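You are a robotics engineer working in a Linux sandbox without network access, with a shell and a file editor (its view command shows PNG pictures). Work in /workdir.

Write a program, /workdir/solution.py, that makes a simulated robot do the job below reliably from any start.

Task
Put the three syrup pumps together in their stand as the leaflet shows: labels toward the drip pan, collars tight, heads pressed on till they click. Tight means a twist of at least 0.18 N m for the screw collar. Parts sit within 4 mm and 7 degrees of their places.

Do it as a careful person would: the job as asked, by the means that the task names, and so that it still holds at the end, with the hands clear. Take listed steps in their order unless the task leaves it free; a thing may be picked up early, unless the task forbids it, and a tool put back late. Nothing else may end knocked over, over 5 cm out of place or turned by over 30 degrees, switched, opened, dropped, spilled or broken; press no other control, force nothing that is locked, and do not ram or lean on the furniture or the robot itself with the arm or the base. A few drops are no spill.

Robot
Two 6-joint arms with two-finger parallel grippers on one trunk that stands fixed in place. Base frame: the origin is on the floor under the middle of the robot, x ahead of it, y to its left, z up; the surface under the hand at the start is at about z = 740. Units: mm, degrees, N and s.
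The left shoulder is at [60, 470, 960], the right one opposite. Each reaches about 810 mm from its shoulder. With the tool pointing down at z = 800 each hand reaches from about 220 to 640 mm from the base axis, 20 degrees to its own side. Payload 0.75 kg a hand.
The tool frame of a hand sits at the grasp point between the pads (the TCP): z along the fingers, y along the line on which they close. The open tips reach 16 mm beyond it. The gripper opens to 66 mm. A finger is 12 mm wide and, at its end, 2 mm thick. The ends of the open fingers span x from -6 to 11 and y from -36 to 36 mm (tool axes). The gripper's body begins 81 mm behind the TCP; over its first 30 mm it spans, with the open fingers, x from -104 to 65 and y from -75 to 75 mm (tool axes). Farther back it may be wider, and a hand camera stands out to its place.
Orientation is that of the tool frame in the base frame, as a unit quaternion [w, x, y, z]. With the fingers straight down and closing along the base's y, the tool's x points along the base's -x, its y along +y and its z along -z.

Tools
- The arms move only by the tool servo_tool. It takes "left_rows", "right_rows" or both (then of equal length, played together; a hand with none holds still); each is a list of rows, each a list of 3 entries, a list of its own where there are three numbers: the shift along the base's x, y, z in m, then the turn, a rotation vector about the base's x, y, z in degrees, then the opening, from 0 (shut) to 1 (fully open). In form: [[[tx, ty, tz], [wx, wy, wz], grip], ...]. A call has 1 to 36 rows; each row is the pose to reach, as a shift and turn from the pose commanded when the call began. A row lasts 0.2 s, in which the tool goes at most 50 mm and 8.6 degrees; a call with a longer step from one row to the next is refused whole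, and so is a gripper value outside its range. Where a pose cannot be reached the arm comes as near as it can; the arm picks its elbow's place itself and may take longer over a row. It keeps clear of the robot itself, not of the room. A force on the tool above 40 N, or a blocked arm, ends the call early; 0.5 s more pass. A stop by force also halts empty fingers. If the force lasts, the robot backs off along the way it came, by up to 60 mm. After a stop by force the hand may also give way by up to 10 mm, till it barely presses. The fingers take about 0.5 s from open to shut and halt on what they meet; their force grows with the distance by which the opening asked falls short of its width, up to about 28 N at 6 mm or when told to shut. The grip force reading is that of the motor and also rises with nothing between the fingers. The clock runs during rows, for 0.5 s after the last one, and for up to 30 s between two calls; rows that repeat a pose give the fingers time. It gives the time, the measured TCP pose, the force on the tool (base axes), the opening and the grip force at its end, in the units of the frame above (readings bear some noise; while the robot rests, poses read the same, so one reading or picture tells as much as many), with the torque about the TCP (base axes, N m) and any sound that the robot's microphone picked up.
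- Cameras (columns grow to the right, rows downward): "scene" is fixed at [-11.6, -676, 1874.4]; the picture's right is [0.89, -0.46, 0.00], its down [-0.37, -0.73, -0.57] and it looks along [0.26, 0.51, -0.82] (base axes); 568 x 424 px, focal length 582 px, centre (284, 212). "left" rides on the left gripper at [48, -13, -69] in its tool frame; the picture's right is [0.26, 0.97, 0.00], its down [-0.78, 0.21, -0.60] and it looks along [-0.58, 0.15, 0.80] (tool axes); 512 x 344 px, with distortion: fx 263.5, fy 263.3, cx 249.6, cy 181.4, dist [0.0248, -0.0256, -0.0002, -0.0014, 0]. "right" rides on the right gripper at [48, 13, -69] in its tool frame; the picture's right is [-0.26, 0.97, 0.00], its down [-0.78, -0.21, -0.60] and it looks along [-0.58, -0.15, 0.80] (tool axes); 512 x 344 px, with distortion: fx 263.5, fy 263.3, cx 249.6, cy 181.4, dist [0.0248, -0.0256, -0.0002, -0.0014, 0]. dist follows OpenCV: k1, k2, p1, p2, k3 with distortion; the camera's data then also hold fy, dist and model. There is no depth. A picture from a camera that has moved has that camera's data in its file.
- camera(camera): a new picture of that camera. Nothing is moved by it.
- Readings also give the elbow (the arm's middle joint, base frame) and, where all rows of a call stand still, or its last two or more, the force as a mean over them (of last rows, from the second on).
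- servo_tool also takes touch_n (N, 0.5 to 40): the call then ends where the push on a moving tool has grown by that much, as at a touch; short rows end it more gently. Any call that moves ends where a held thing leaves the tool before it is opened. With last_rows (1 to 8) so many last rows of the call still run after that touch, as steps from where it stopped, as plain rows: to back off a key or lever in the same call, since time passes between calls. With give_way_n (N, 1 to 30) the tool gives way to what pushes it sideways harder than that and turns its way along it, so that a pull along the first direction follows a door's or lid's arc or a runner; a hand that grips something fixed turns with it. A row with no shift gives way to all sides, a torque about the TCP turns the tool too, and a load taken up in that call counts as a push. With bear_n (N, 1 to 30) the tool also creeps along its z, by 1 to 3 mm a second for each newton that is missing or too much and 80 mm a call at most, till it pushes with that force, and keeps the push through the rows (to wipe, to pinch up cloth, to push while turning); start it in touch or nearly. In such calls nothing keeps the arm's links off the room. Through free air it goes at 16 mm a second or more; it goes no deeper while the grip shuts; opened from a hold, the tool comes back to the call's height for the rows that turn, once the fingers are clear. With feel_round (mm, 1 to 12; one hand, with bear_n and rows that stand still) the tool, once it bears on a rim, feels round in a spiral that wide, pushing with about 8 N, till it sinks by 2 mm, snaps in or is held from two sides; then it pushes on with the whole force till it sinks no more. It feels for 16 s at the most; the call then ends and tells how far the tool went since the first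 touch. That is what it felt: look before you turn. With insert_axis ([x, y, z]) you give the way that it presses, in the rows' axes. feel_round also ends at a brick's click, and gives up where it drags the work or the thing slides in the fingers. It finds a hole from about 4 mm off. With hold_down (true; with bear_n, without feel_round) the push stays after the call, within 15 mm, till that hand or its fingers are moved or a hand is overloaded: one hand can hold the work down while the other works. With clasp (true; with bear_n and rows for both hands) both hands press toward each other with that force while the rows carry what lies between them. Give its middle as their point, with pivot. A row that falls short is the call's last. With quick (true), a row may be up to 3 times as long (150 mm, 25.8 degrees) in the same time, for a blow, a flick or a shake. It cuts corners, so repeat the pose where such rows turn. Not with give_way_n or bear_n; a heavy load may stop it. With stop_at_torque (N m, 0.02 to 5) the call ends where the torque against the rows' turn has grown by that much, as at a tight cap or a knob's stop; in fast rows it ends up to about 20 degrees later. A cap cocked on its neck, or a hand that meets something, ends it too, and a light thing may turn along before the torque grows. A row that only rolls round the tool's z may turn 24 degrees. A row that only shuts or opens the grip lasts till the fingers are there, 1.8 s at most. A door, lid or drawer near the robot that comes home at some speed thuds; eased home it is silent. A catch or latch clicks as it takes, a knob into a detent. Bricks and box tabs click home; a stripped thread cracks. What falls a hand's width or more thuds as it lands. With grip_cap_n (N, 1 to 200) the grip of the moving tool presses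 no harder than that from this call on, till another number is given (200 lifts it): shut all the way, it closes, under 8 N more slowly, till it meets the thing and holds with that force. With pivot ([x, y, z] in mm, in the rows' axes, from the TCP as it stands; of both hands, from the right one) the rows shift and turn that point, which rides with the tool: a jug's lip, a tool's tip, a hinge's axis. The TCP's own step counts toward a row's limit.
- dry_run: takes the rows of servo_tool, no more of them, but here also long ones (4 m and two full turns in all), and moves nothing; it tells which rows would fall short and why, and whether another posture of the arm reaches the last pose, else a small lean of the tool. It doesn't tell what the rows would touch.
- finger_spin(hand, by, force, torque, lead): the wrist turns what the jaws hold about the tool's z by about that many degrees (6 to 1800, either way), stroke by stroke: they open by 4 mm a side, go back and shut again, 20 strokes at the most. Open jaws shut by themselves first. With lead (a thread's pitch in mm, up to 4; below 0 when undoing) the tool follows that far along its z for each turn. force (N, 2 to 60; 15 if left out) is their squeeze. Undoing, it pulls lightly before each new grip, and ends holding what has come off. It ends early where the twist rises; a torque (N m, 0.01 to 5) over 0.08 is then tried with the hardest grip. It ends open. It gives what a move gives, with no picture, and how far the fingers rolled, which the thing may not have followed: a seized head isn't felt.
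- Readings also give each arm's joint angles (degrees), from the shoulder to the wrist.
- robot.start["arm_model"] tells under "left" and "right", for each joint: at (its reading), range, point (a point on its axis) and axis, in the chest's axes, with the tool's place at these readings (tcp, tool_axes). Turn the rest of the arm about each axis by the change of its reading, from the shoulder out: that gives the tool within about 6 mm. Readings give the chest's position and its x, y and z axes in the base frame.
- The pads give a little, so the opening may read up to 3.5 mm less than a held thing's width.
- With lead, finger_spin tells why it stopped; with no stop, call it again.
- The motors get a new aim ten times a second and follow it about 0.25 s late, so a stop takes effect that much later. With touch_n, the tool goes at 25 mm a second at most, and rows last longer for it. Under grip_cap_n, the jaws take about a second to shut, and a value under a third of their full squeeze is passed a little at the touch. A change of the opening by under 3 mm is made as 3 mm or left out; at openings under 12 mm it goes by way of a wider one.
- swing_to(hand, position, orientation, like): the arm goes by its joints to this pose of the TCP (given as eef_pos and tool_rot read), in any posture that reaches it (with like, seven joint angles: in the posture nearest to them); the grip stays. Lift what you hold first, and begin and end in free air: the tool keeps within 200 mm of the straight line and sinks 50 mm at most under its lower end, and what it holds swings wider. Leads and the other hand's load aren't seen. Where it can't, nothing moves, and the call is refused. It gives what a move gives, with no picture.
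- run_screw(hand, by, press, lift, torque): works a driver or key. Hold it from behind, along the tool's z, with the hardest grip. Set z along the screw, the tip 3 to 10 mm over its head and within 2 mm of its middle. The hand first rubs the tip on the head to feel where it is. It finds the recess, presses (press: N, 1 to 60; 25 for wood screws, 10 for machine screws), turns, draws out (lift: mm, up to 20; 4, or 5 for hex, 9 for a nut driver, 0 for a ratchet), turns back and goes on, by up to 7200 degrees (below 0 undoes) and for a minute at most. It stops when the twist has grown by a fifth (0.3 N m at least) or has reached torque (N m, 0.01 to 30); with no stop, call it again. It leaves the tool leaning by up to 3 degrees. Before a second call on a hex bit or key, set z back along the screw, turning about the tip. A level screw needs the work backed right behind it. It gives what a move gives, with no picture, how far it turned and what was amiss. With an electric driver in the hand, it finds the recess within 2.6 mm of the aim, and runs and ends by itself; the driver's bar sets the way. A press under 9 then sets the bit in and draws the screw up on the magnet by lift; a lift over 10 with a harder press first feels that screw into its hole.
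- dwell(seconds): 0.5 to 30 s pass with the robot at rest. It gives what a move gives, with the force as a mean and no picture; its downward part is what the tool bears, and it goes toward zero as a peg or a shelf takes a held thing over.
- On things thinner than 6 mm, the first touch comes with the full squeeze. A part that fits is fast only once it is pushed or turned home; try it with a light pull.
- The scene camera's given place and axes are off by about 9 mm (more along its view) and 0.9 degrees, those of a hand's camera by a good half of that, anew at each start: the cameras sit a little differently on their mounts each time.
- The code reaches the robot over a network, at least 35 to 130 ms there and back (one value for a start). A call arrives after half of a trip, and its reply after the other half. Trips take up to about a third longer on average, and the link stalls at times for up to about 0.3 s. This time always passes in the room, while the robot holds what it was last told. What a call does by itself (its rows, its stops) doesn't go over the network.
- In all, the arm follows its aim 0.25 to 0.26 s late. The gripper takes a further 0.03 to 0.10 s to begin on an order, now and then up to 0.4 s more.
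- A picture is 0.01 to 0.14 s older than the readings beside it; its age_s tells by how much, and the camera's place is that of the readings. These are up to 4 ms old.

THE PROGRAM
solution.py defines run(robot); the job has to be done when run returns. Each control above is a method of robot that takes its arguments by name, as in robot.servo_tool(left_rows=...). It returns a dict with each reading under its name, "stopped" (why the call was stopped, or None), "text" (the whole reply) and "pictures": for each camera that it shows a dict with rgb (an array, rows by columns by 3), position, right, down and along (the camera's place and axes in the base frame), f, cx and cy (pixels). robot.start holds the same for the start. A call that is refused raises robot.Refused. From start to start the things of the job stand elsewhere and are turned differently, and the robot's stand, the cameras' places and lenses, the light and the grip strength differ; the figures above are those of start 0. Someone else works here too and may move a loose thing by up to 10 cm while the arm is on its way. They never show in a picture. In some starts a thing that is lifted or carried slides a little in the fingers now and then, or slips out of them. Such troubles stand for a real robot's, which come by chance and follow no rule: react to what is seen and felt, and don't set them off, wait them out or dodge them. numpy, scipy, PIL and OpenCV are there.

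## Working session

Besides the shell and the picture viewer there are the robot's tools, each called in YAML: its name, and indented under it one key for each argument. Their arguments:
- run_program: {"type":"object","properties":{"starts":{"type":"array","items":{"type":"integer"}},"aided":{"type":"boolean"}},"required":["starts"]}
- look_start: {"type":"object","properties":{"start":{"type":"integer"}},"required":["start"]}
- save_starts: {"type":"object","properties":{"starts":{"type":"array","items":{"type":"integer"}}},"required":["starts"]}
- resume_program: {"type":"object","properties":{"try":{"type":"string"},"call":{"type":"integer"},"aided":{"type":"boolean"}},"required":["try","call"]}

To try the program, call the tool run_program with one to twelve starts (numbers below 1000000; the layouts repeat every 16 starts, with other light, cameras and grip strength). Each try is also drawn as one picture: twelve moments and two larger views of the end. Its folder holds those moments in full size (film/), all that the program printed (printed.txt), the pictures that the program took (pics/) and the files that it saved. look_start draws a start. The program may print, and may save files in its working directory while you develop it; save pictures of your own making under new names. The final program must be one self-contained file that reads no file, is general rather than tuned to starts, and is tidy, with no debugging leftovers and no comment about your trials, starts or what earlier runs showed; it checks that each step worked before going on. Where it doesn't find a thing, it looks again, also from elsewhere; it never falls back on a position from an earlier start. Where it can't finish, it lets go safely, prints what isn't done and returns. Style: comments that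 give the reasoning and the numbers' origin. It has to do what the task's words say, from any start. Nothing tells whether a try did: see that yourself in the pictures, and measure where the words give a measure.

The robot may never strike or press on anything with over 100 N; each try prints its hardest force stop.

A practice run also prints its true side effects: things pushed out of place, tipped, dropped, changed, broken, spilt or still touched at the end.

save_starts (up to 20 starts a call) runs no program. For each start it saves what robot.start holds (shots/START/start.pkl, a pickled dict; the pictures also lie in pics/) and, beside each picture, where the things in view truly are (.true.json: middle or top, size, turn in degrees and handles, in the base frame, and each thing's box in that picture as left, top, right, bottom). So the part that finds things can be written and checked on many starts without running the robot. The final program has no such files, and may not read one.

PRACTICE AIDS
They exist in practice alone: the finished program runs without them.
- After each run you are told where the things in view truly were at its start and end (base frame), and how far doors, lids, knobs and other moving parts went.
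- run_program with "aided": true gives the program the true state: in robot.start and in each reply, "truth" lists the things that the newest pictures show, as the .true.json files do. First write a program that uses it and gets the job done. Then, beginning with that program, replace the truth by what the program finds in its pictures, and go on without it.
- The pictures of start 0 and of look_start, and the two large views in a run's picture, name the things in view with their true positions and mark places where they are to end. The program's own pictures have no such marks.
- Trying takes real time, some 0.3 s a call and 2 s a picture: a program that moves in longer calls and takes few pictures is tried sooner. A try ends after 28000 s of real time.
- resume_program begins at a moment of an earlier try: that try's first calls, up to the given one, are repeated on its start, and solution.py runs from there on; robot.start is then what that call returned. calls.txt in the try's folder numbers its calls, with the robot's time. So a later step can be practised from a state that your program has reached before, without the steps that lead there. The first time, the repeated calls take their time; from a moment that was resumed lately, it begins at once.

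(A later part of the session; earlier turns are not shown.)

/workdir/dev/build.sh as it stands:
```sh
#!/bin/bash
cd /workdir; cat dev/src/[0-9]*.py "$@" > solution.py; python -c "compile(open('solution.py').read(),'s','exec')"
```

```bash
cd /workdir/dev; cat src/80_job.py src/90_dev.py; cat lib.py u2.py
```

```text
# --------------------------------------------------------------------------------------
# The job
# --------------------------------------------------------------------------------------
# The task asks for 0.18 N m; the rest is for the reading's noise. The pads slip from about 0.35 on.
TIGHT = .25
# A part counts as seated well inside the task's 4 mm and 7 degrees: sideways, up, tilt, turn.
SITTING = np.array([3., 2.3, 3.5, 4.])


class Job(StandMover):
    def __init__(self, robot):
        super().__init__(robot)
        self.undone = []

    def persist(self, step, things, tries=8):
        """Repeat a step till it says that it is done; after a mishap, find out first where things are."""
        for _ in range(tries):
            try:
                self.regain(things)
                if step():
                    return
            except Trouble as trouble:
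                print('trying again:', trouble)
                self.withdraw()
                for thing in things + [self.stand]:
                    thing.misses += 2 * (not thing.holder and (not thing.base or thing.base.kind == 'rack'))
        raise Trouble('no try worked')

    def withdraw(self):
        """Get the hands out of whatever they were doing."""
        for arm in self.arms:
            try:
                thing = arm.held
                if thing and (arm.width < arm.grasp - min(4, .6 * arm.grasp) or 'left the tool' in str(arm.reply['stopped'])):
                    self.world.lose(thing)
                    arm.held = None
                if not arm.held:
                    arm.set_fingers(arm.width + 14)
                if not arm.parked:
                    arm.follow(np.linspace(arm.body.q, self.lifted(arm, arm.pose(), HOVER), 8)[1:])
                    arm.opening = arm.opening if arm.held else OPEN
            except Trouble as trouble:
                print('while withdrawing:', trouble)

    def regain(self, needed):
        """Look after the loose things that pictures have missed, and seek the lost ones that are needed."""
        for thing in self.world.things:
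            loose = thing.kind != 'board' and not thing.holder and (not thing.base or thing in needed)
            if loose and not thing.lost and thing.misses >= 2 and not self.inspect(thing):
                print(f'the {thing.name} has been moved')
                self.seek(thing)
            elif thing.lost and (thing in needed or thing is self.stand):
                self.seek(thing)

    def place_stand(self):
        move, in_way = self.best_slide()
        if not move.any():
            return True
        if in_way:
            self.clear_away(in_way[0], move)
        else:
            self.slide(move)
        return False

    def misfit(self, thing, base, seat):
        """How far a thing is from a seat: sideways, up, tilt and turn."""
        there = inv(base.pose @ seat) @ thing.pose
        return np.array([norm(there[:2, 3]), abs(there[2, 3]), tilt_of(there), abs(yaw_of(there)) * (thing.kind not in ROUND)])

    def sits(self, thing, base, seats):
        """Whether a thing is seen on one of its seats; from then on its place is tied to its base's."""
        seat = min(seats, key=lambda seat: self.misfit(thing, base, seat)[3])
        if thing.lost or thing.holder or (self.misfit(thing, base, seat) > SITTING).any():
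            return False
        thing.base = base
        if thing.kind in ROUND:
            seat = frame(seat[:3, 3])
            thing.pose = thing.pose @ spin(2, -yaw_of(inv(base.pose) @ thing.pose))
        self.world.pin(thing, seat, {'grate': (3, 3, .3, .3, .3, 2), 'head': (.4, .4, .5, .5, .5, 5)}.get(thing.kind, PLAY))
        return True

    def fit(self, things, base, seats):
        """Put one of some like things on one of its seats; gives that thing."""
        failures = []

        def step():
            thing = next((t for t in things if t.holder), None) or min(things, key=lambda t: norm(t.middle - base.middle))
            if thing.kind == 'bottle' and not thing.holder:
                self.find_label(thing)
            if self.sits(thing, base, seats):
                return True
            if thing.kind == 'head' and thing.base is base and (self.misfit(thing, base, seats[0])[:3] < SITTING[:3]).all():
                self.turn_spout(thing, base.pose @ seats[0])
            else:
                self.bring(thing, base, seats, failures)
            return False

        self.persist(step, things, 10)
        return next(thing for thing in things if thing.base is base)

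    def bring(self, thing, base, seats, failures):
        """One move toward a seat: all the way, or to a place from which the thing can be taken better."""
        goals, rise = [base.pose @ seat for seat in seats], FITTINGS[thing.kind][0] + 20
        if thing.holder:
            arm = next(arm for arm in self.arms if arm.held is thing)
            costs = [self.usable(arm, inv(thing.pose)[None], np.array([arm.width + 14]), goal, rise, thing)[0] for goal in goals]
            failures.append(thing)
            if not np.isfinite(costs).any() or len(failures) % 2 == 0:
                return self.put_aside(arm)
            target = np.argmin(costs)
        else:
            cost, arm, grip, target = self.plan(thing, goals, rise)
            if not np.isfinite(cost):
                raise Trouble(f'the {thing.name} is out of reach')
            self.pick_up(arm, thing, grip)
            if np.ndim(target):
                return self.put_down(arm, target)
        self.insert(arm, base, seats[target])
        try:
            if thing.kind == 'head':
                self.press(arm, base, seats[target])
        finally:
            self.let_go(arm, base)
        self.world.loosen(base, [.5, .5, 0, 0, 0, .5])
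        if not self.inspect(thing):
            self.seek(thing)

    def press(self, arm, pump, seat):
        """Push the head down ever harder till it clicks, which takes about 13 N."""
        q = arm.body.solve(raised(arm.pose(), -self.height(arm.held, pump, seat)))
        for force in range(8, 33, 4):
            arm.follow([q] * 3, force=[force - 4, force - 2, force])
            if 'heard' in arm.reply['text'] or self.height(arm.held, pump, seat) < .5:
                return

    def turn_spout(self, head, goal):
        """A head that has clicked on is never lifted, only turned on its stem."""
        pump = head.base
        costs = self.costs(head, head.pose) + self.costs(head, goal) + GRIPS['head'].costs
        if not np.isfinite(costs).any():
            raise Trouble('the head is out of reach')
        side, grip = np.unravel_index(costs.argmin(), costs.shape)
        arm = self.arms[side]
        self.take(arm, head, grip)
        try:
            self.watch_load(arm)
            there = self.world.where(head)
            arm.glide(self.tool_for(arm, there @ spin(2, yaw_of(inv(there) @ goal))), 2., learn=False)
        finally:
            self.let_go(arm, pump)
        self.inspect(head)

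    def tighten(self, collar, bottle):
        """Turn the collar by the last joint alone, stroke by stroke; it takes about two turns."""
        # The pads reach down to the foot of the loose collar, so they still have it when it has sunk.
        hold = inv(collar.pose) @ bottle.pose @ frame(UP * (COLLAR_LOOSE + 15)) @ spin(1, 180)
        arm = min(self.arms, key=lambda arm: norm((arm.links.shoulder - collar.middle)[:2]))
        hold = hold @ spin(2, -160 - arm.body.solve(collar.pose @ hold)[5])
        if not np.isfinite(strain(arm.body, collar.pose @ hold)):
            raise Trouble('the collar is out of reach')
        self.reach_for(arm, collar, hold, 50, .8)
        arm.roll(9, 3)
        friction, tight = arm.twist(), False
        for _ in range(6):
            arm.set_fingers(0)
            if abs(arm.width - 36) > 4:
                raise Trouble('the fingers did not close on the collar')
            tight = self.stroke(arm, friction)
            arm.set_fingers(50)
            if tight:
                break
            arm.roll(-160 - arm.aim[5], 16)
        arm.glide(raised(arm.pose(), HOVER), 8)
        arm.opening = OPEN
        self.world.put(collar, bottle.pose @ frame(UP * (COLLAR_TIGHT + 2)), [.7, .7, 3, 1, 1, .01], base=bottle)
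        self.world.loosen(bottle, [.7, .7, 0, 0, 0, 2])
        self.world.loosen(self.stand, [1, 1, 0, 0, 0, 1])
        return self.inspect(collar) and self.sits(collar, bottle, [frame(UP * COLLAR_TIGHT)]) and tight

    def stroke(self, arm, friction):
        """One stroke of the wrist: briskly while the collar runs free, then by degrees till it is tight."""
        while arm.aim[5] < 146:
            arm.roll(min(105, 148 - arm.aim[5]), 3, stop_at_torque=.12)
            if arm.reply['stopped'] or arm.twist() > friction + .07:
                twists = []
                while len(twists) < 4 or twists[-1] > .07:
                    arm.roll(1.5, 1.5)
                    twists.append(arm.twist() - friction)
                    if twists[-1] > TIGHT or len(twists) == 14:
                        print('twist', np.round(friction, 2), np.round(twists, 2))
                        return np.mean(twists[-4:]) > .2 or twists[-1] > TIGHT
        return False

    def assemble(self):
        """The leaflet's six steps."""
        world, stand = self.world, self.stand
        self.undone = ['stand', 'bottles', 'pan and grate', 'pumps', 'collars', 'heads']
        self.survey()
        self.persist(self.place_stand, [], 12)
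        self.undone.pop(0)

        bottles = [world.all(name)[0] for name in SYRUPS]
        pockets = {bottle: frame((x, y, FLOOR)) for bottle, (x, y) in zip(bottles, POCKETS)}
        # The farthest pocket first, so that the hand never has to lean over a finished one.
        bottles.sort(key=lambda bottle: (stand.pose @ pockets[bottle])[1, 3])
        for bottle in bottles:
            self.fit([bottle], stand, [pockets[bottle]])
        self.undone.pop(0)

        pan = self.fit(world.all('pan'), stand, [upright(*PAN_PLACE, FLOOR, turn) for turn in (0, 180)])
        self.fit(world.all('grate'), pan, [upright(0, 0, 1, turn) for turn in (0, 180)])
        self.undone.pop(0)

        def spare(kind):
            return [thing for thing in world.all(kind) if thing not in world.load_of(stand)]

        bottles.reverse()
        pumps = [self.fit(spare('pump'), bottle, [upright(0, 0, NECK - FLANGE, turn) for turn in AROUND[::2]])
                 for bottle in bottles]
        self.undone.pop(0)

        for bottle in bottles:
            collar = self.fit(spare('collar'), bottle, [upright(0, 0, COLLAR_LOOSE, turn) for turn in AROUND[::2]])
            self.persist(lambda: self.tighten(collar, bottle), [], 4)
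        self.undone.pop(0)

        for pump in pumps:
            self.fit(spare('head'), pump, [frame(UP * (HEAD_ON - NECK + FLANGE))])
        self.undone.pop(0)

    def finish(self):
        for arm in self.arms:
            if arm.held:
                self.put_aside(arm)
            self.park(arm)


def run(robot):
    job = Job(robot)
    try:
        job.assemble()
    except Trouble as trouble:
        print(f'gave up ({trouble}); not done:', ', '.join(job.undone))
    job.finish()
import pickle, time as _time, traceback, functools
np.set_printoptions(precision=2, suppress=True, linewidth=170)
KIND={'pump stand':'stand','drip pan':'pan','drip grate':'grate','screw collar':'collar','pump head':'head','pump':'pump','pump drainer':'rack','maple work board':'board'}
class Recorder:
    def __init__(s,robot): s._r=robot; s.start=s.start0=robot.start; s.Refused=robot.Refused; s.n=0; s.truth=[robot.start.get('truth',[])]; s.calls=[]
    def __getattr__(s,name):
        f=getattr(s._r,name)
        def call(**k):
            r=f(**k); s.n+=1
            if name=='camera': s.truth.append(r.get('truth',[]))
            else:
                s.calls.append((s.n,name,{a:b for a,b in k.items() if 'rows' not in a},{a:b for a,b in r.items() if a not in('pictures','truth')}))
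                h=[l for l in r['text'].split('\n') if 'heard' in l]
                if h or (r.get('stopped') and 'torque grew' not in r['stopped']): say('  !!',h,r.get('stopped'))
            return r
        return call
LOG=[]; SENT=[]; REC=[None]; TRACE=[]; DEPTH=[0]; _print=print
def say(*a): TRACE.append('%4d '%REC[0].n+' '*DEPTH[0]+' '.join(str(x) for x in a))
def print(*a): say('>>',*a); _print(REC[0].n,*a)
def snapshot(w):
    return dict(P=w.P.astype(np.float32),wood=dict(w.wood),bodies={h:dict(errors=b.errors.copy(),q=b.q.copy(),seen_at=b.seen_at.copy(),nominal=b.nominal.copy()) for h,b in w.bodies.items()},
        things=[dict(name=t.name,pose=t.pose.copy(),holder=t.holder,lost=t.lost,misses=t.misses,faces=t.faces.copy(),base=w.things.index(t.base) if t.base else None) for t in w.things])
def load_world(w,s):
    for x,t in zip(w.things,s['things']):
        vars(x).update({k:(v.copy() if hasattr(v,'copy') else v) for k,v in t.items()}); x.base=None if t['base'] is None else w.things[t['base']]
    w.P=s['P'].astype(float); w.P=(w.P+w.P.T)/2+1e-8*np.eye(len(w.P)); w.wood=s['wood']
    for h,b in s['bodies'].items(): vars(w.bodies[h]).update({k:v.copy() for k,v in b.items()})
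_snap=Observer.snap
def snap(s,arm):
    v=_snap(s,arm); v.i=len(LOG)
    LOG.append(dict(n=s.robot.n,world=snapshot(s.world),side=v.side,q=v.q,width=v.width,K=v.K,png=cv2.imencode('.png',v.rgb)[1],truth=s.robot.truth[-1])); return v
Observer.snap=snap
_see=World.see
def see(w,view,things=None):
    if things is None and len(w.wood): LOG[view.i]['world']=snapshot(w)
    f=_see(w,view,things)
    if things is None and len(w.wood): say('  see',view.i,view.side[0],' '.join('%s%d%s:%.2f%s'%(t.name[:4],w.things.index(t),'*'*bool(t.holder),x.grade,'' if x.good else '?') for t,x in f.items() if t.kind!='board' and (x.scale.mean()>1.3 or t.holder or (not x.good and t.misses))))
    return f
World.see=see
_send=Arm.send
def send(s,aims,**k):
    try: _send(s,aims,**k)
    finally: SENT.append((s.robot.n,s.side,aims[-1].copy(),s.body.q.copy(),s.width,s.reply[s.side+'_force'],s.reply[s.side+'_moment'],s.reply['stopped']))
Arm.send=send
def show(x):
    if isinstance(x,Thing): return '%s%d'%(x.name,(x.slot.start-42)//6)
    if isinstance(x,Arm): return x.side
    if isinstance(x,np.ndarray) and x.shape==(4,4): return '<%d %d %d y%d t%d>'%(*x[:3,3],yaw_of(x),tilt_of(x))
    if isinstance(x,(list,tuple)): return '['+' '.join(show(y) for y in x[:4])+']' if len(x)<=4 else '[%d]'%len(x)
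    if isinstance(x,(float,np.floating)): return '%.2f'%x
    if callable(x): return ''
    return str(x)
def traced(cls,name,brief=False):
    f=getattr(cls,name)
    def g(s,*a,**k):
        if not brief: say(name,*[show(x) for x in a])
        DEPTH[0]+=1
        try: r=f(s,*a,**k)
        finally: DEPTH[0]-=1
        if brief: say(name,*[show(x) for x in a[:1]],'->',show(r))
        elif r is not None: say(' ->',show(r))
        return r
    setattr(cls,name,g)
for n in 'inspect seek discover find_label take let_go put_down put_aside insert slide clear_away tighten press turn_spout withdraw fit reach_for'.split(): traced(Job,n)
for n in 'plan best_slide height'.split(): traced(Job,n,True)
traced(Arm,'settle',True)
_sits=Job.sits
def sits(s,thing,base,seats):
    m=min((s.misfit(thing,base,x) for x in seats),key=lambda m:m[3]); r=_sits(s,thing,base,seats)
    if m[0]<30: say('sits',show(thing),m,r,thing.faces if thing.kind=='bottle' else '')
    return r
Job.sits=sits
_find=Search.find
def find(s,thing,heights):
    r=_find(s,thing,heights); say('find',thing.name,*['%.2f%s'%(g,show(p)) for g,p in r[:5]]); return r
Search.find=find
_persist=Job.persist
def persist(s,*a):
    checkpoint(s); return _persist(s,*a)
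Job.persist=persist
CP={}
def checkpoint(H):
    w=H.world; s=snapshot(w); s['P']=w.P.copy()
    s['arms']=[{k:(w.things.index(v) if isinstance(v,Thing) else v.copy() if hasattr(v,'copy') else v) for k,v in vars(a).items() if k not in('robot','body','links','reply')} for a in H.arms]
    CP[H.robot.n]=s; say('checkpoint')
def resume(robot,run,n):
    log=pickle.load(open('/workdir/runs/%s/log.pkl'%run,'rb')); s=log['cp'][n]
    robot.start=robot.start0=log['start']; robot.n=n; H=Job(robot); load_world(H.world,s)
    for arm,a in zip(H.arms,s['arms']): vars(arm).update(a); arm.held=None if a['held'] is None else H.world.things[a['held']]
    return H
_run=run
def dev_run(robot,job):
    rec=REC[0]=Recorder(robot)
    try: job(rec)
    except Exception: print(traceback.format_exc()[-700:])
    finally:
        pickle.dump(dict(views=LOG,sent=SENT,calls=rec.calls,start=dict(rec.start0),cp=CP),open('log.pkl','wb'))
        open('trace.txt','w').write('\n'.join(TRACE)+'\n'); _print('calls',rec.n,'pics',len(LOG),'cpu',round(_time.process_time()))
def run(robot): dev_run(robot,_run)
import pickle,glob,sys,time,json
for f in sorted(glob.glob('/workdir/dev/src/[0-8]*.py')): exec(compile(open(f).read(),f,'exec'))
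np.set_printoptions(precision=2, suppress=True, linewidth=170)
KIND={'pump stand':'stand','drip pan':'pan','drip grate':'grate','screw collar':'collar','pump head':'head','pump':'pump','pump drainer':'rack','maple work board':'board'}
def truth_items(L,st):
    th={}
    for l in [st]+L:
        for t in l.get('truth',[]): th[t['name'],tuple(t['centre'])]=t
    out=[]
    for t in th.values():
        k='bottle' if 'bottle' in t['name'] else KIND.get(t['name'])
        if k is None or t.get('tilt',0)>3: continue
        T=upright(*t['centre'][:2],t['foot_top_z'][0],t['yaw'])
        if k=='head': T=T@frame((0,20,0))
        if k=='board': T=raised(T@spin(2,90),10)
        out.append((k,T))
    return out
def draw(world,view,fits,sc=2,gamma=.75,mask=True):
    im=cv2.resize((255*(view.rgb[:,:,::-1]/255.)**gamma).astype(np.uint8),None,fx=sc,fy=sc,interpolation=cv2.INTER_CUBIC)
    if mask:
        cs,_=cv2.findContours(cv2.resize(view.free,None,fx=sc,fy=sc,interpolation=cv2.INTER_NEAREST),cv2.RETR_LIST,cv2.CHAIN_APPROX_NONE); cv2.drawContours(im,cs,-1,(255,128,0),1)
    for f in fits:
        if f.count:
            for u,h in zip(f.u,f.hit): cv2.circle(im,tuple(int(round(x)) for x in (u+.5)*sc-.5),1,(0,200,0) if h>.4 else (0,0,255),-1 if sc>1.5 else 1)
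    return np.ascontiguousarray(im[::-1,::-1])
def sheet(ims,cols=2,name='/workdir/dev/v.png'):
    ims=list(ims); cols=min(cols,len(ims))
    while len(ims)%cols: ims.append(np.zeros_like(ims[0]))
    cv2.imwrite(name,np.vstack([np.hstack(ims[i:i+cols]) for i in range(0,len(ims),cols)]))
def load_run(name): return pickle.load(open('/workdir/runs/%s/log.pkl'%name,'rb'))
def load_world(w,s):
    for x,t in zip(w.things,s['things']):
        vars(x).update({k:(v.copy() if hasattr(v,'copy') else v) for k,v in t.items()}); x.base=None if t['base'] is None else w.things[t['base']]
    w.P=s['P'].astype(float); w.P=(w.P+w.P.T)/2+1e-8*np.eye(len(w.P)); w.wood=s['wood']
    for h,b in s['bodies'].items(): vars(w.bodies[h]).update({k:v.copy() for k,v in b.items()})
def restore(log,v):
    w=World(log['start']); load_world(w,v['world']); view=raw_view(v); view.mask(w.bodies[view.side].mount); return w,view
SURVEY={s:('024_start%d' if s<8 else '025_start%d')%s for s in range(16) if s!=12}
def all_truth(log):
    th={}
    for l in [log['start'].get('truth',[])]+[v['truth'] for v in log['views']]:
        for t in l: th[t['name'],tuple(t.get('centre',()))]=t
    return list(th.values())
def raw_view(v):
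    K=v['K']; return View(dict(rgb=cv2.imdecode(v['png'],1),f=K[0,0],fy=K[1,1],cx=K[0,2],cy=K[1,2]),v['side'],v['q'],v['width'])
exec(open('/workdir/dev/lib.py').read())
log=load_run(sys.argv[1]); V=log['views']
if len(sys.argv)==2: print([(i,v['n']) for i,v in enumerate(V)]); sys.exit()
ims=[]
for i in map(int,sys.argv[2].split(',')):
    w,view=restore(log,V[i]); f=w.see(view)
    print(i,V[i]['n'],[(t.name,round(float(x.share),2),x.count) for t,x in f.items()])
    ims.append(draw(w,view,f.values(),float(sys.argv[3]) if len(sys.argv)>3 else 1.5))
sheet(ims)
```

```bash
cd /workdir; dev/build.sh
```

```text
(no output)
```

run_program:
  starts: [7,0,6]
  aided: true

```text
start 7: the program ran to its end; ended at 471 s after 157 calls; force stops 0; side effects: none; picture: runs/026_start7/film.png
truly, at the start (base frame, mm): pump stand middle [433.0, -8.0, 767.0], turned 135.0 degrees; honey bottle middle [297.0, 410.0, 795.0], turned -89.0 degrees; pump middle [528.0, -196.0, 812.0], turned -89.0 degrees; mustard bottle middle [338.0, 277.0, 795.0], turned -150.0 degrees; pump middle [529.0, -246.0, 812.0], turned -89.0 degrees; molasses bottle middle [366.0, 365.0, 795.0], turned 101.0 degrees; pump middle [529.0, -296.0, 812.0], turned -89.0 degrees; drip pan middle [433.0, 288.0, 760.0], turned -89.0 degrees; drip grate middle [560.0, 297.0, 764.0], turned -96.0 degrees; screw collar middle [413.0, -185.0, 759.0], turned -155.0 degrees; pump head middle [338.0, -173.0, 761.0], turned -89.0 degrees; screw collar middle [379.0, -272.0, 759.0], turned -90.0 degrees; pump head middle [328.0, -226.0, 761.0], turned 93.0 degrees; screw collar middle [434.0, -350.0, 759.0], turned -134.0 degrees; pump head middle [508.0, -381.0, 761.0], turned -58.0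 degrees; pump drainer middle [529.0, -246.0, 792.0], turned -89.0 degrees
truly, at the end (base frame, mm): pump stand middle [359.0, -1.0, 767.0], turned 92.0 degrees; honey bottle middle [297.0, 410.0, 795.0], turned -89.0 degrees; pump middle [528.0, -196.0, 812.0], turned -89.0 degrees; mustard bottle middle [338.0, 277.0, 795.0], turned -150.0 degrees; pump middle [529.0, -246.0, 812.0], turned -89.0 degrees; molasses bottle middle [366.0, 365.0, 795.0], turned 101.0 degrees; pump middle [529.0, -296.0, 812.0], turned -89.0 degrees; drip pan middle [433.0, 288.0, 760.0], turned -89.0 degrees; drip grate middle [560.0, 297.0, 764.0], turned -96.0 degrees; screw collar middle [413.0, -185.0, 759.0], turned -155.0 degrees; pump head middle [338.0, -173.0, 761.0], turned -89.0 degrees; screw collar middle [379.0, -272.0, 759.0], turned -90.0 degrees; pump head middle [328.0, -226.0, 761.0], turned 93.0 degrees; screw collar middle [434.0, -350.0, 759.0], turned -134.0 degrees; pump head middle [508.0, -381.0, 761.0], turned -58.0 degrees; maple work board middle [436.0, 18.0, 745.0], turned -89.0 degrees
134 the pan has been moved
156 in follow
    self.send(aims[i:i + 36], **options)
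    ~~~~~~~~~^^^^^^^^^^^^^^^^^^^^^^^^^^^
  File "solution.py", line 2037, in send
    try: _send(s,aims,**k)
         ~~~~~^^^^^^^^^^^^
  File "solution.py", line 1045, in send
    self.take(self.robot.servo_tool(**{self.side + '_rows': rows}, **options))
              ~~~~~~~~~~~~~~~~~~~~~^^^^^^^^^^^^^^^^^^^^^^^^^^^^^^^^^^^^^^^^^^
  File "solution.py", line 2004, in call
    r=f(**k); s.n+=1
    return self._answer()
           ~~~~~~~~~~~~^^
Refused: row 10 steps farther than a row can; nothing moved

calls 156 pics 60 cpu 103

start 0: the program ran to its end; ended at 3132 s after 1026 calls; force stops 0; side effects: none; picture: runs/026_start0/film.png
truly, at the start (base frame, mm): pump stand middle [418.0, 73.0, 767.0], turned 177.0 degrees; honey bottle middle [303.0, 328.0, 795.0], turned 117.0 degrees; pump middle [520.0, -146.0, 812.0], turned -90.0 degrees; mustard bottle middle [324.0, 237.0, 795.0], turned -4.0 degrees; pump middle [520.0, -196.0, 812.0], turned -90.0 degrees; molasses bottle middle [347.0, 461.0, 795.0], turned -112.0 degrees; pump middle [520.0, -246.0, 812.0], turned -90.0 degrees; drip pan middle [427.0, 339.0, 760.0], turned -90.0 degrees; drip grate middle [561.0, 383.0, 764.0], turned -132.0 degrees; screw collar middle [449.0, -142.0, 759.0], turned -172.0 degrees; pump head middle [361.0, -35.0, 761.0], turned -84.0 degrees; screw collar middle [509.0, -312.0, 759.0], turned -90.0 degrees; pump head middle [524.0, -58.0, 761.0], turned 49.0 degrees; screw collar middle [393.0, -231.0, 759.0], turned 144.0 degrees; pump head middle [298.0, -360.0, 752.0], turned 2.0 degrees; maple work board middle [429.0, 69.0, 745.0], turned -90.0 degrees
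truly, at the end (base frame, mm): pump stand middle [365.0, 104.0, 767.0], turned 178.0 degrees; honey bottle middle [443.0, 70.0, 803.0], turned 178.0 degrees; pump middle [520.0, -146.0, 812.0], turned -90.0 degrees; mustard bottle middle [365.0, 73.0, 803.0], turned 178.0 degrees; pump middle [520.0, -196.0, 812.0], turned -90.0 degrees; molasses bottle middle [285.0, 63.0, 806.0], turned 178.0 degrees; pump middle [520.0, -246.0, 812.0], turned -90.0 degrees; drip pan middle [427.0, 339.0, 760.0], turned -90.0 degrees; drip grate middle [561.0, 383.0, 764.0], turned -132.0 degrees; screw collar middle [449.0, -142.0, 759.0], turned -172.0 degrees; pump head middle [361.0, -35.0, 761.0], turned -84.0 degrees; pump head middle [524.0, -58.0, 761.0], turned 49.0 degrees; screw collar middle [393.0, -231.0, 759.0], turned 144.0 degrees; pump head middle [298.0, -360.0, 752.0], turned 2.0 degrees; napkin middle [636.0, -498.0, 759.0], its own corners [[619.0, -576.0, 741.0], [557.0, -478.0, 741.0], [727.0, -401.0, 741.0], [760.0, -579.0, 741.0]], 32% lying open; pump drainer middle [520.0, -196.0, 792.0], turned -90.0 degrees
257 trying again: the molasses is nowhere to be seen
342 trying again: the molasses is nowhere to be seen
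427 trying again: the molasses is nowhere to be seen
512 trying again: the molasses is nowhere to be seen
597 trying again: the molasses is nowhere to be seen
682 trying again: the molasses is nowhere to be seen
767 trying again: the molasses is nowhere to be seen
852 trying again: the molasses is nowhere to be seen
937 trying again: the molasses is nowhere to be seen
1022 trying again: the molasses is nowhere to be seen
1025 gave up (no try worked); not done: bottles, pan and grate, pumps, collars, heads
calls 1026 pics 391 cpu 270

start 6: the program ran to its end; ended at 1968 s after 912 calls; force stops 0; side effects: none; picture: runs/026_start6/film.png
truly, at the start (base frame, mm): pump stand middle [380.0, 70.0, 767.0], turned -90.0 degrees; honey bottle middle [340.0, 452.0, 795.0], turned -11.0 degrees; pump middle [520.0, -145.0, 812.0], turned -90.0 degrees; mustard bottle middle [302.0, 335.0, 795.0], turned -13.0 degrees; pump middle [520.0, -195.0, 812.0], turned -90.0 degrees; molasses bottle middle [575.0, 383.0, 795.0], turned 83.0 degrees; pump middle [520.0, -245.0, 812.0], turned -90.0 degrees; drip pan middle [423.0, 397.0, 760.0], turned 98.0 degrees; drip grate middle [515.0, 340.0, 764.0], turned -90.0 degrees; screw collar middle [436.0, -161.0, 759.0], turned -109.0 degrees; pump head middle [501.0, -47.0, 761.0], turned 144.0 degrees; screw collar middle [415.0, -241.0, 759.0], turned 93.0 degrees; pump head middle [350.0, -110.0, 761.0], turned 99.0 degrees; screw collar middle [436.0, -301.0, 759.0], turned -72.0 degrees; pump head middle [301.0, -280.0, 761.0], turned 111.0 degrees; pump drainer middle [520.0, -195.0, 792.0], turned -90.0 degrees
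truly, at the end (base frame, mm): pump stand middle [340.0, 42.0, 767.0], turned -90.0 degrees; honey bottle middle [370.0, 120.0, 803.0], turned -90.0 degrees; pump middle [370.0, 120.0, 826.0], turned -80.0 degrees; mustard bottle middle [370.0, 42.0, 803.0], turned -91.0 degrees; pump middle [371.0, 42.0, 826.0], turned -50.0 degrees; molasses bottle middle [371.0, -36.0, 803.0], turned -90.0 degrees; pump middle [371.0, -37.0, 826.0], turned -62.0 degrees; drip pan middle [304.0, 41.0, 768.0], turned 90.0 degrees; drip grate middle [304.0, 39.0, 776.0], turned -90.0 degrees; screw collar middle [370.0, 120.0, 844.0], turned -50.0 degrees; pump head middle [501.0, -47.0, 761.0], turned 144.0 degrees; screw collar middle [370.0, 42.0, 844.0], turned 37.0 degrees; pump head middle [350.0, -110.0, 761.0], turned 99.0 degrees; screw collar middle [371.0, -36.0, 844.0], turned -32.0 degrees; pump head middle [301.0, -280.0, 761.0], turned 111.0 degrees; napkin middle [636.0, -498.0, 759.0], its own corners [[619.0, -576.0, 741.0], [557.0, -478.0, 741.0], [728.0, -401.0, 741.0], [760.0, -579.0, 741.0]], 32% lying open
200 the collar has been moved
302 trying again: the fingers do not get round the pan
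320 trying again: the fingers do not get round the pan
431 trying again: the fingers did not close on the pump
601 twist 0.08 [0.02 0.21 0.31]
705 twist 0.06 [0.03 0.18 0.28]
803 twist 0.1 [0.15 0.22 0.25]
809 trying again: the head is out of reach
820 trying again: the head is out of reach
831 trying again: the head is out of reach
842 trying again: the head is out of reach
853 trying again: the head is out of reach
864 trying again: the head is out of reach
875 trying again: the head is out of reach
886 trying again: the head is out of reach
897 trying again: the head is out of reach
908 trying again: the head is out of reach
911 gave up (no try worked); not done: heads
calls 912 pics 217 cpu 152
```

```bash
cd /workdir/runs; cat 026_start7/trace.txt | cut -c1-200 | head -120
```

```text
  48 find board 0.86<438 27 751 y1 t0> 0.86<435 2 745 y0 t1> 0.82<438 -86 745 y0 t0> 0.77<439 186 761 y0 t2> 0.75<438 -55 740 y0 t1>
  48 discover [6] [20] [[200 -500] [740 680]] [740.00 750.00]
  48  find rack 1.12<531 -245 750 y91 t0> 1.09<531 -245 749 y90 t0> 1.07<472 7 744 y134 t0> 0.98<450 27 740 y134 t3> 0.97<471 10 736 y135 t1>
  48  find pan 1.08<434 289 744 y90 t1> 1.01<462 12 754 y134 t0> 0.99<431 287 734 y91 t7> 0.99<463 12 752 y134 t1> 0.87<434 315 743 y90 t4>
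  48  find grate 1.00<560 297 750 y84 t0> 0.99<560 297 750 y84 t1> 0.98<560 298 750 y84 t0> 0.90<560 299 747 y84 t1> 0.78<562 295 739 y83 t7>
  48  find honey 0.87<293 410 749 y2 t0> 0.44<306 363 717 y15 t18>
  48  inspect honey5
  51     see 20 l hone5:1.11
  53     see 21 l hone5:0.98
  53   -> True
  53  find mustard 1.01<336 277 750 y30 t0> 0.54<346 250 758 y111 t14> 0.51<320 331 782 y20 t86> 0.51<312 323 781 y28 t84> 0.44<316 316 778 y27 t82>
  53  find molasses 0.80<363 363 748 y103 t3> 0.64<319 353 765 y102 t93> 0.56<218 145 772 y-11 t90> 0.54<378 301 782 y-164 t97> 0.51<363 379 772 y15 t72>
  53  inspect molasses7
  55     see 22 l must6:1.14 mola7:0.99
  57     see 23 l hone5:1.01 must6:1.01 mola7:0.97
  57   -> True
  57 discover [6] [20] [[200 -500] [740 680]] [740.00 750.00]
  57  find collar 1.08<381 -272 746 y-9 t2> 1.01<413 -185 747 y76 t2> 0.94<437 -352 742 y52 t3> 0.82<638 -467 766 y0 t134> 0.73<491 -377 764 y-14 t80>
  57  find head 0.96<359 -172 748 y-88 t0> 0.96<359 -172 748 y-88 t0> 0.94<309 -227 748 y93 t0> 0.93<529 -370 746 y-57 t1> 0.75<526 -366 765 y-14 t134>
  57  inspect collar15
  60     see 24 r rack2:0.84 coll15:0.62?
  62     see 25 r rack2:1.10 coll15:0.36?
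  62   -> False
 114 discover [] [40] [[200 -500] [740 680]] [740.00 750.00]
 114 discover [collar15] [40] [[200 -500] [740 680]] [740.00 750.00]
 114  find collar 1.08<380 -271 747 y-14 t3> 1.00<436 -349 747 y77 t1> 0.97<413 -184 748 y65 t4> 0.76<656 190 762 y81 t81> 0.69<624 -80 759 y75 t76>
 114 checkpoint
 114 best_slide -> [[-75.   0. -45.] []]
 114 slide [-75.   0. -45.]
 114  take right stand0 8
 114   reach_for right stand0 <-39 28 33 y-90 t169> 42.00
 116      see 46 r stan0:1.00 pan3:0.46?
 118      see 47 r stan0:0.93 pan3:0.20?
 120    settle <441 -55 783 y47 t169> -> True
 123  let_go right
 126  inspect stand0
 128     see 48 r pan3:0.17?
 130     see 49 r pan3:0.11?
 130   -> True
 130 inspect pan3
 132    see 50 r stan0:1.04 pan3:0.10?
 134    see 51 r stan0:1.06 pan3:0.11?
 134  -> False
 134 >> the pan has been moved
 134 seek pan3
 149  discover [pan3] [6] [[ 215.28 -238.98] [712.08 257.83]] [740.00 750.00]
 149   find pan 1.01<395 0 747 y92 t2> 0.99<395 0 747 y92 t2> 0.90<397 -7 753 y92 t1> 0.84<395 14 753 y91 t1> 0.80<398 8 757 y91 t6>
 149 best_slide -> [[0. 0. 0.] []]
 149 fit [honey5] stand0 [<-78 30 8 y0 t0>]
 149  checkpoint
 149  find_label honey5
 153     see 58 l stan0:1.02 pan3:0.42? coll12:0.98
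 156     see 59 l 
 156 >> in follow
    self.send(aims[i:i + 36], **options)
    ~~~~~~~~~^^^^^^^^^^^^^^^^^^^^^^^^^^^
  File "solution.py", line 2037, in send
    try: _send(s,aims,**k)
         ~~~~~^^^^^^^^^^^^
  File "solution.py", line 1045, in send
    self.take(self.robot.servo_tool(**{self.side + '_rows': rows}, **options))
              ~~~~~~~~~~~~~~~~~~~~~^^^^^^^^^^^^^^^^^^^^^^^^^^^^^^^^^^^^^^^^^^
  File "solution.py", line 2004, in call
    r=f(**k); s.n+=1
    return self._answer()
           ~~~~~~~~~~~~^^
Refused: row 10 steps farther than a row can; nothing moved
```

```bash
cd /workdir/runs; sed -n 1,400p 026_start0/trace.txt | cut -c1-170 | awk '$1>140 && $1<262'
```

```text
 142      see 45 l pan3:0.61? mola7:0.87
 144    settle <343 469 837 y137 t177> -> True
 148    see 46 l pan3:0.58? mola7*:0.89
 148  insert left stand0 <78 30 8 y0 t0>
 150     see 47 l stan0:0.93 must6:0.82 mola7*:0.89
 152     see 48 l stan0:0.90 must6:0.92 mola7*:0.94
 154   settle <283 81 877 y124 t179> -> True
 155   height molasses7 -> 24.02
 156   settle <283 81 877 y124 t179> -> True
 157   height molasses7 -> 22.88
 159     see 49 l stan0:0.84 must6:1.06 mola7*:0.95
 161   settle <282 81 877 y119 t179> -> True
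 162   height molasses7 -> 24.19
 167   settle <284 81 877 y119 t179> -> False
 168   height molasses7 -> 22.52
 170     see 50 l stan0:0.89 must6:1.17 mola7*:0.88
 172   settle <284 80 877 y68 t179> -> True
 173   height molasses7 -> 22.50
 175  let_go left stand0
 178  inspect molasses7
 180     see 51 l mola7:0.63?
 182     see 52 l mola7:0.57?
 182   -> False
 182  seek molasses7
 195   discover [molasses7] [6] [[  81.59 -138.28] [493.52 273.65]] [740.00 750.00]
 195    find molasses 0.52<208 159 760 y9 t91> 0.50<214 146 770 y-166 t91> 0.42<210 237 762 y-9 t87> 0.40<206 160 758 y9 t91> 0.39<210 232 759 y-9 t81>
 210   discover [molasses7] [6] [[  21.59 -198.28] [553.52 333.65]] [740.00 750.00]
 210    find molasses 0.44<207 202 763 y-178 t93> 0.43<207 273 761 y0 t89> 0.37<211 180 766 y-176 t84> 0.30<208 -107 760 y9 t76> 0.27<220 19 764 y4 t93>
 257   discover [molasses7] [20] [[200 -500] [740 680]] [740.00 750.00]
 257    find molasses
 257  >> trying again: the molasses is nowhere to be seen
 257  withdraw
 260  inspect stand0
```

```bash
cd /workdir/runs; cut -c1-170 026_start0/trace.txt | awk '$1<=148' ; cd ../dev; python u2.py 026_start0 46,47,48,49,50,51 1.5
```

```text
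  48 find board 0.96<428 75 749 y0 t0> 0.93<427 71 749 y0 t0> 0.90<428 85 751 y0 t0> 0.83<428 61 749 y0 t1> 0.78<429 -25 748 y0 t0>
  48 discover [6] [20] [[200 -500] [740 680]] [740.00 750.00]
  48  find rack 1.04<521 -188 751 y90 t0> 0.66<546 63 741 y91 t6> 0.64<551 52 728 y89 t2> 0.58<546 56 738 y90 t2> 0.55<548 65 730 y91 t3>
  48  find pan 0.99<421 350 738 y90 t2> 0.92<419 360 736 y90 t6> 0.89<423 343 755 y90 t3> 0.76<421 373 742 y92 t8> 0.62<422 413 752 y90 t7>
  48  inspect pan3
  51     see 20 l pan3:0.93
  53     see 21 l 
  53   -> True
  53  find grate 0.99<556 392 747 y48 t0> 0.98<556 392 747 y48 t0> 0.59<298 61 745 y90 t7> 0.50<297 40 742 y90 t5> 0.42<296 43 743 y89 t1>
  53  find honey 0.87<296 334 750 y27 t1>
  53  inspect honey5
  55     see 22 l hone5:1.04
  57     see 23 l hone5:1.08
  57   -> True
  57  find mustard 0.99<319 243 749 y87 t0> 0.42<315 226 771 y179 t88> 0.37<263 271 766 y71 t88> 0.36<301 301 775 y17 t77> 0.33<284 273 768 y68 t68>
  57  find molasses 0.98<338 470 746 y69 t0> 0.53<289 489 762 y66 t84> 0.53<297 488 760 y67 t76> 0.46<211 69 746 y0 t9> 0.45<307 476 766 y66 t67>
  57 discover [6] [20] [[200 -500] [740 680]] [740.00 750.00]
  57  find collar 1.07<394 -225 750 y103 t1> 1.06<511 -304 748 y20 t1> 1.05<450 -136 749 y64 t1> 0.84<517 123 758 y91 t84> 0.82<299 136 752 y67 t92>
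  57  find head 0.99<508 -37 748 y49 t1> 0.99<508 -37 749 y49 t2> 0.97<380 -26 750 y-83 t0> 0.96<380 -26 750 y-83 t0> 0.80<509 -37 770 y148 t177>
  57 checkpoint
  57 best_slide -> [[-60.  30.   0.] []]
  57 slide [-60.  30.   0.]
  57  take left stand0 35
  57   reach_for left stand0 <-2 1 33 y0 t180> 22.00
  59      see 24 l stan0:1.03
  61      see 25 l stan0:1.00
  64    settle <418 79 783 y79 t179> -> True
  67  let_go left
  70  inspect stand0
  72     see 26 l must6:1.10
  74     see 27 l 
  74   -> True
  74 best_slide -> [[0. 0. 0.] []]
  74 fit [honey5] stand0 [<-78 30 8 y0 t0>]
  74  checkpoint
  74  find_label honey5
  76     see 28 l pan3:1.00 hone5:0.89
  76  plan honey5 -> [0.60 left 253 0]
  76  take left honey5 253
  76   reach_for left honey5 <-2 0 89 y0 t180> 42.00
  78      see 29 l pan3:0.88 hone5:1.03 must6:1.07
  80      see 30 l pan3:0.91 hone5:1.05 must6:1.10
  82    settle <299 331 839 y64 t179> -> True
  86    see 31 l pan3:0.96 hone5*:1.01 must6:1.13
  86  insert left stand0 <-78 30 8 y0 t0>
  88     see 32 l stan0:1.04 hone5*:1.14
  90     see 33 l stan0:1.01 hone5*:1.13 head16:1.02
  95   settle <442 77 875 y-100 t179> -> False
  96   height honey5 -> 20.39
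  98  let_go left stand0
 101  inspect honey5
 103     see 34 l hone5:1.09
 105     see 35 l hone5:1.03
 105   -> True
 105  find_label honey5
 105  sits honey5 [0.32 0.79 0.32 0.36] True [ 7.71 -1.31 -1.35  0.  ]
 105  -> honey5
 105 fit [mustard6] stand0 [<0 30 8 y0 t0>]
 105  checkpoint
 105  find_label mustard6
 105  plan mustard6 -> [0.69 left 92 0]
 105  take left mustard6 92
 105   reach_for left mustard6 <1 2 89 y0 t180> 42.00
 108      see 36 l stan0:0.59? must6:0.96
 110      see 37 l stan0:0.33? must6:0.97
 112    settle <321 245 839 y47 t179> -> True
 116    see 38 l stan0:0.49? must6*:0.90
 116  insert left stand0 <0 30 8 y0 t0>
 119     see 39 l stan0:0.92 hone5:1.09 must6*:1.14
 121     see 40 l stan0:0.88 hone5:1.05 must6*:1.13
 126   settle <360 77 874 y146 t179> -> False
 127   height mustard6 -> 20.03
 129  let_go left stand0
 132  inspect mustard6
 134     see 41 l hone5:1.07 must6:1.08
 136     see 42 l must6:1.11 head16:1.02
 136   -> True
 136  find_label mustard6
 136  sits mustard6 [0.59 0.95 0.18 0.11] True [16.55 -4.97 -8.96  0.  ]
 136  -> mustard6
 136 fit [molasses7] stand0 [<78 30 8 y0 t0>]
 136  checkpoint
 136  find_label molasses7
 138     see 43 l mola7:0.89
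 138  plan molasses7 -> [0.07 left 184 0]
 138  take left molasses7 184
 138   reach_for left molasses7 <-1 2 89 y0 t180> 42.00
 140      see 44 l pan3:0.76 mola7:0.84
 142      see 45 l pan3:0.61? mola7:0.87
 144    settle <343 469 837 y137 t177> -> True
 148    see 46 l pan3:0.58? mola7*:0.89
 148  insert left stand0 <78 30 8 y0 t0>
46 148 [('pan', 0.49, 50), ('molasses', 0.75, 118)]
47 150 [('stand', 0.87, 239), ('rack', 0.77, 118), ('pump', 0.9, 22), ('pump', 0.97, 44), ('pump', 0.93, 33), ('mustard', 0.7, 27), ('molasses', 0.76, 117), ('head', 0.99, 110), ('collar', 0.84, 145), ('collar', 0.77, 116), ('board', 0.77, 21)]
48 152 [('stand', 0.84, 228), ('rack', 0.79, 115), ('pump', 0.85, 18), ('pump', 0.98, 40), ('pump', 0.95, 23), ('mustard', 0.78, 23), ('molasses', 0.8, 117), ('head', 1.0, 113), ('collar', 0.86, 142), ('collar', 0.87, 116), ('board', 0.86, 19)]
49 159 [('stand', 0.78, 220), ('rack', 0.75, 101), ('pump', 0.98, 26), ('mustard', 0.9, 20), ('molasses', 0.8, 119), ('head', 1.0, 113), ('collar', 0.85, 141), ('collar', 0.87, 116)]
50 170 [('stand', 0.82, 215), ('rack', 0.76, 95), ('pump', 0.98, 30), ('mustard', 1.0, 21), ('molasses', 0.75, 117), ('head', 1.0, 113), ('collar', 0.85, 140), ('collar', 0.87, 116)]
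51 180 [('stand', 0.76, 248), ('rack', 0.69, 162), ('pump', 0.86, 65), ('pump', 0.92, 89), ('pump', 0.58, 109), ('honey', 0.51, 16), ('mustard', 0.9, 60), ('molasses', 0.53, 167), ('head', 0.99, 112), ('collar', 0.79, 142), ('collar', 0.74, 74), ('collar', 0.82, 116), ('board', 0.83, 74)]
```

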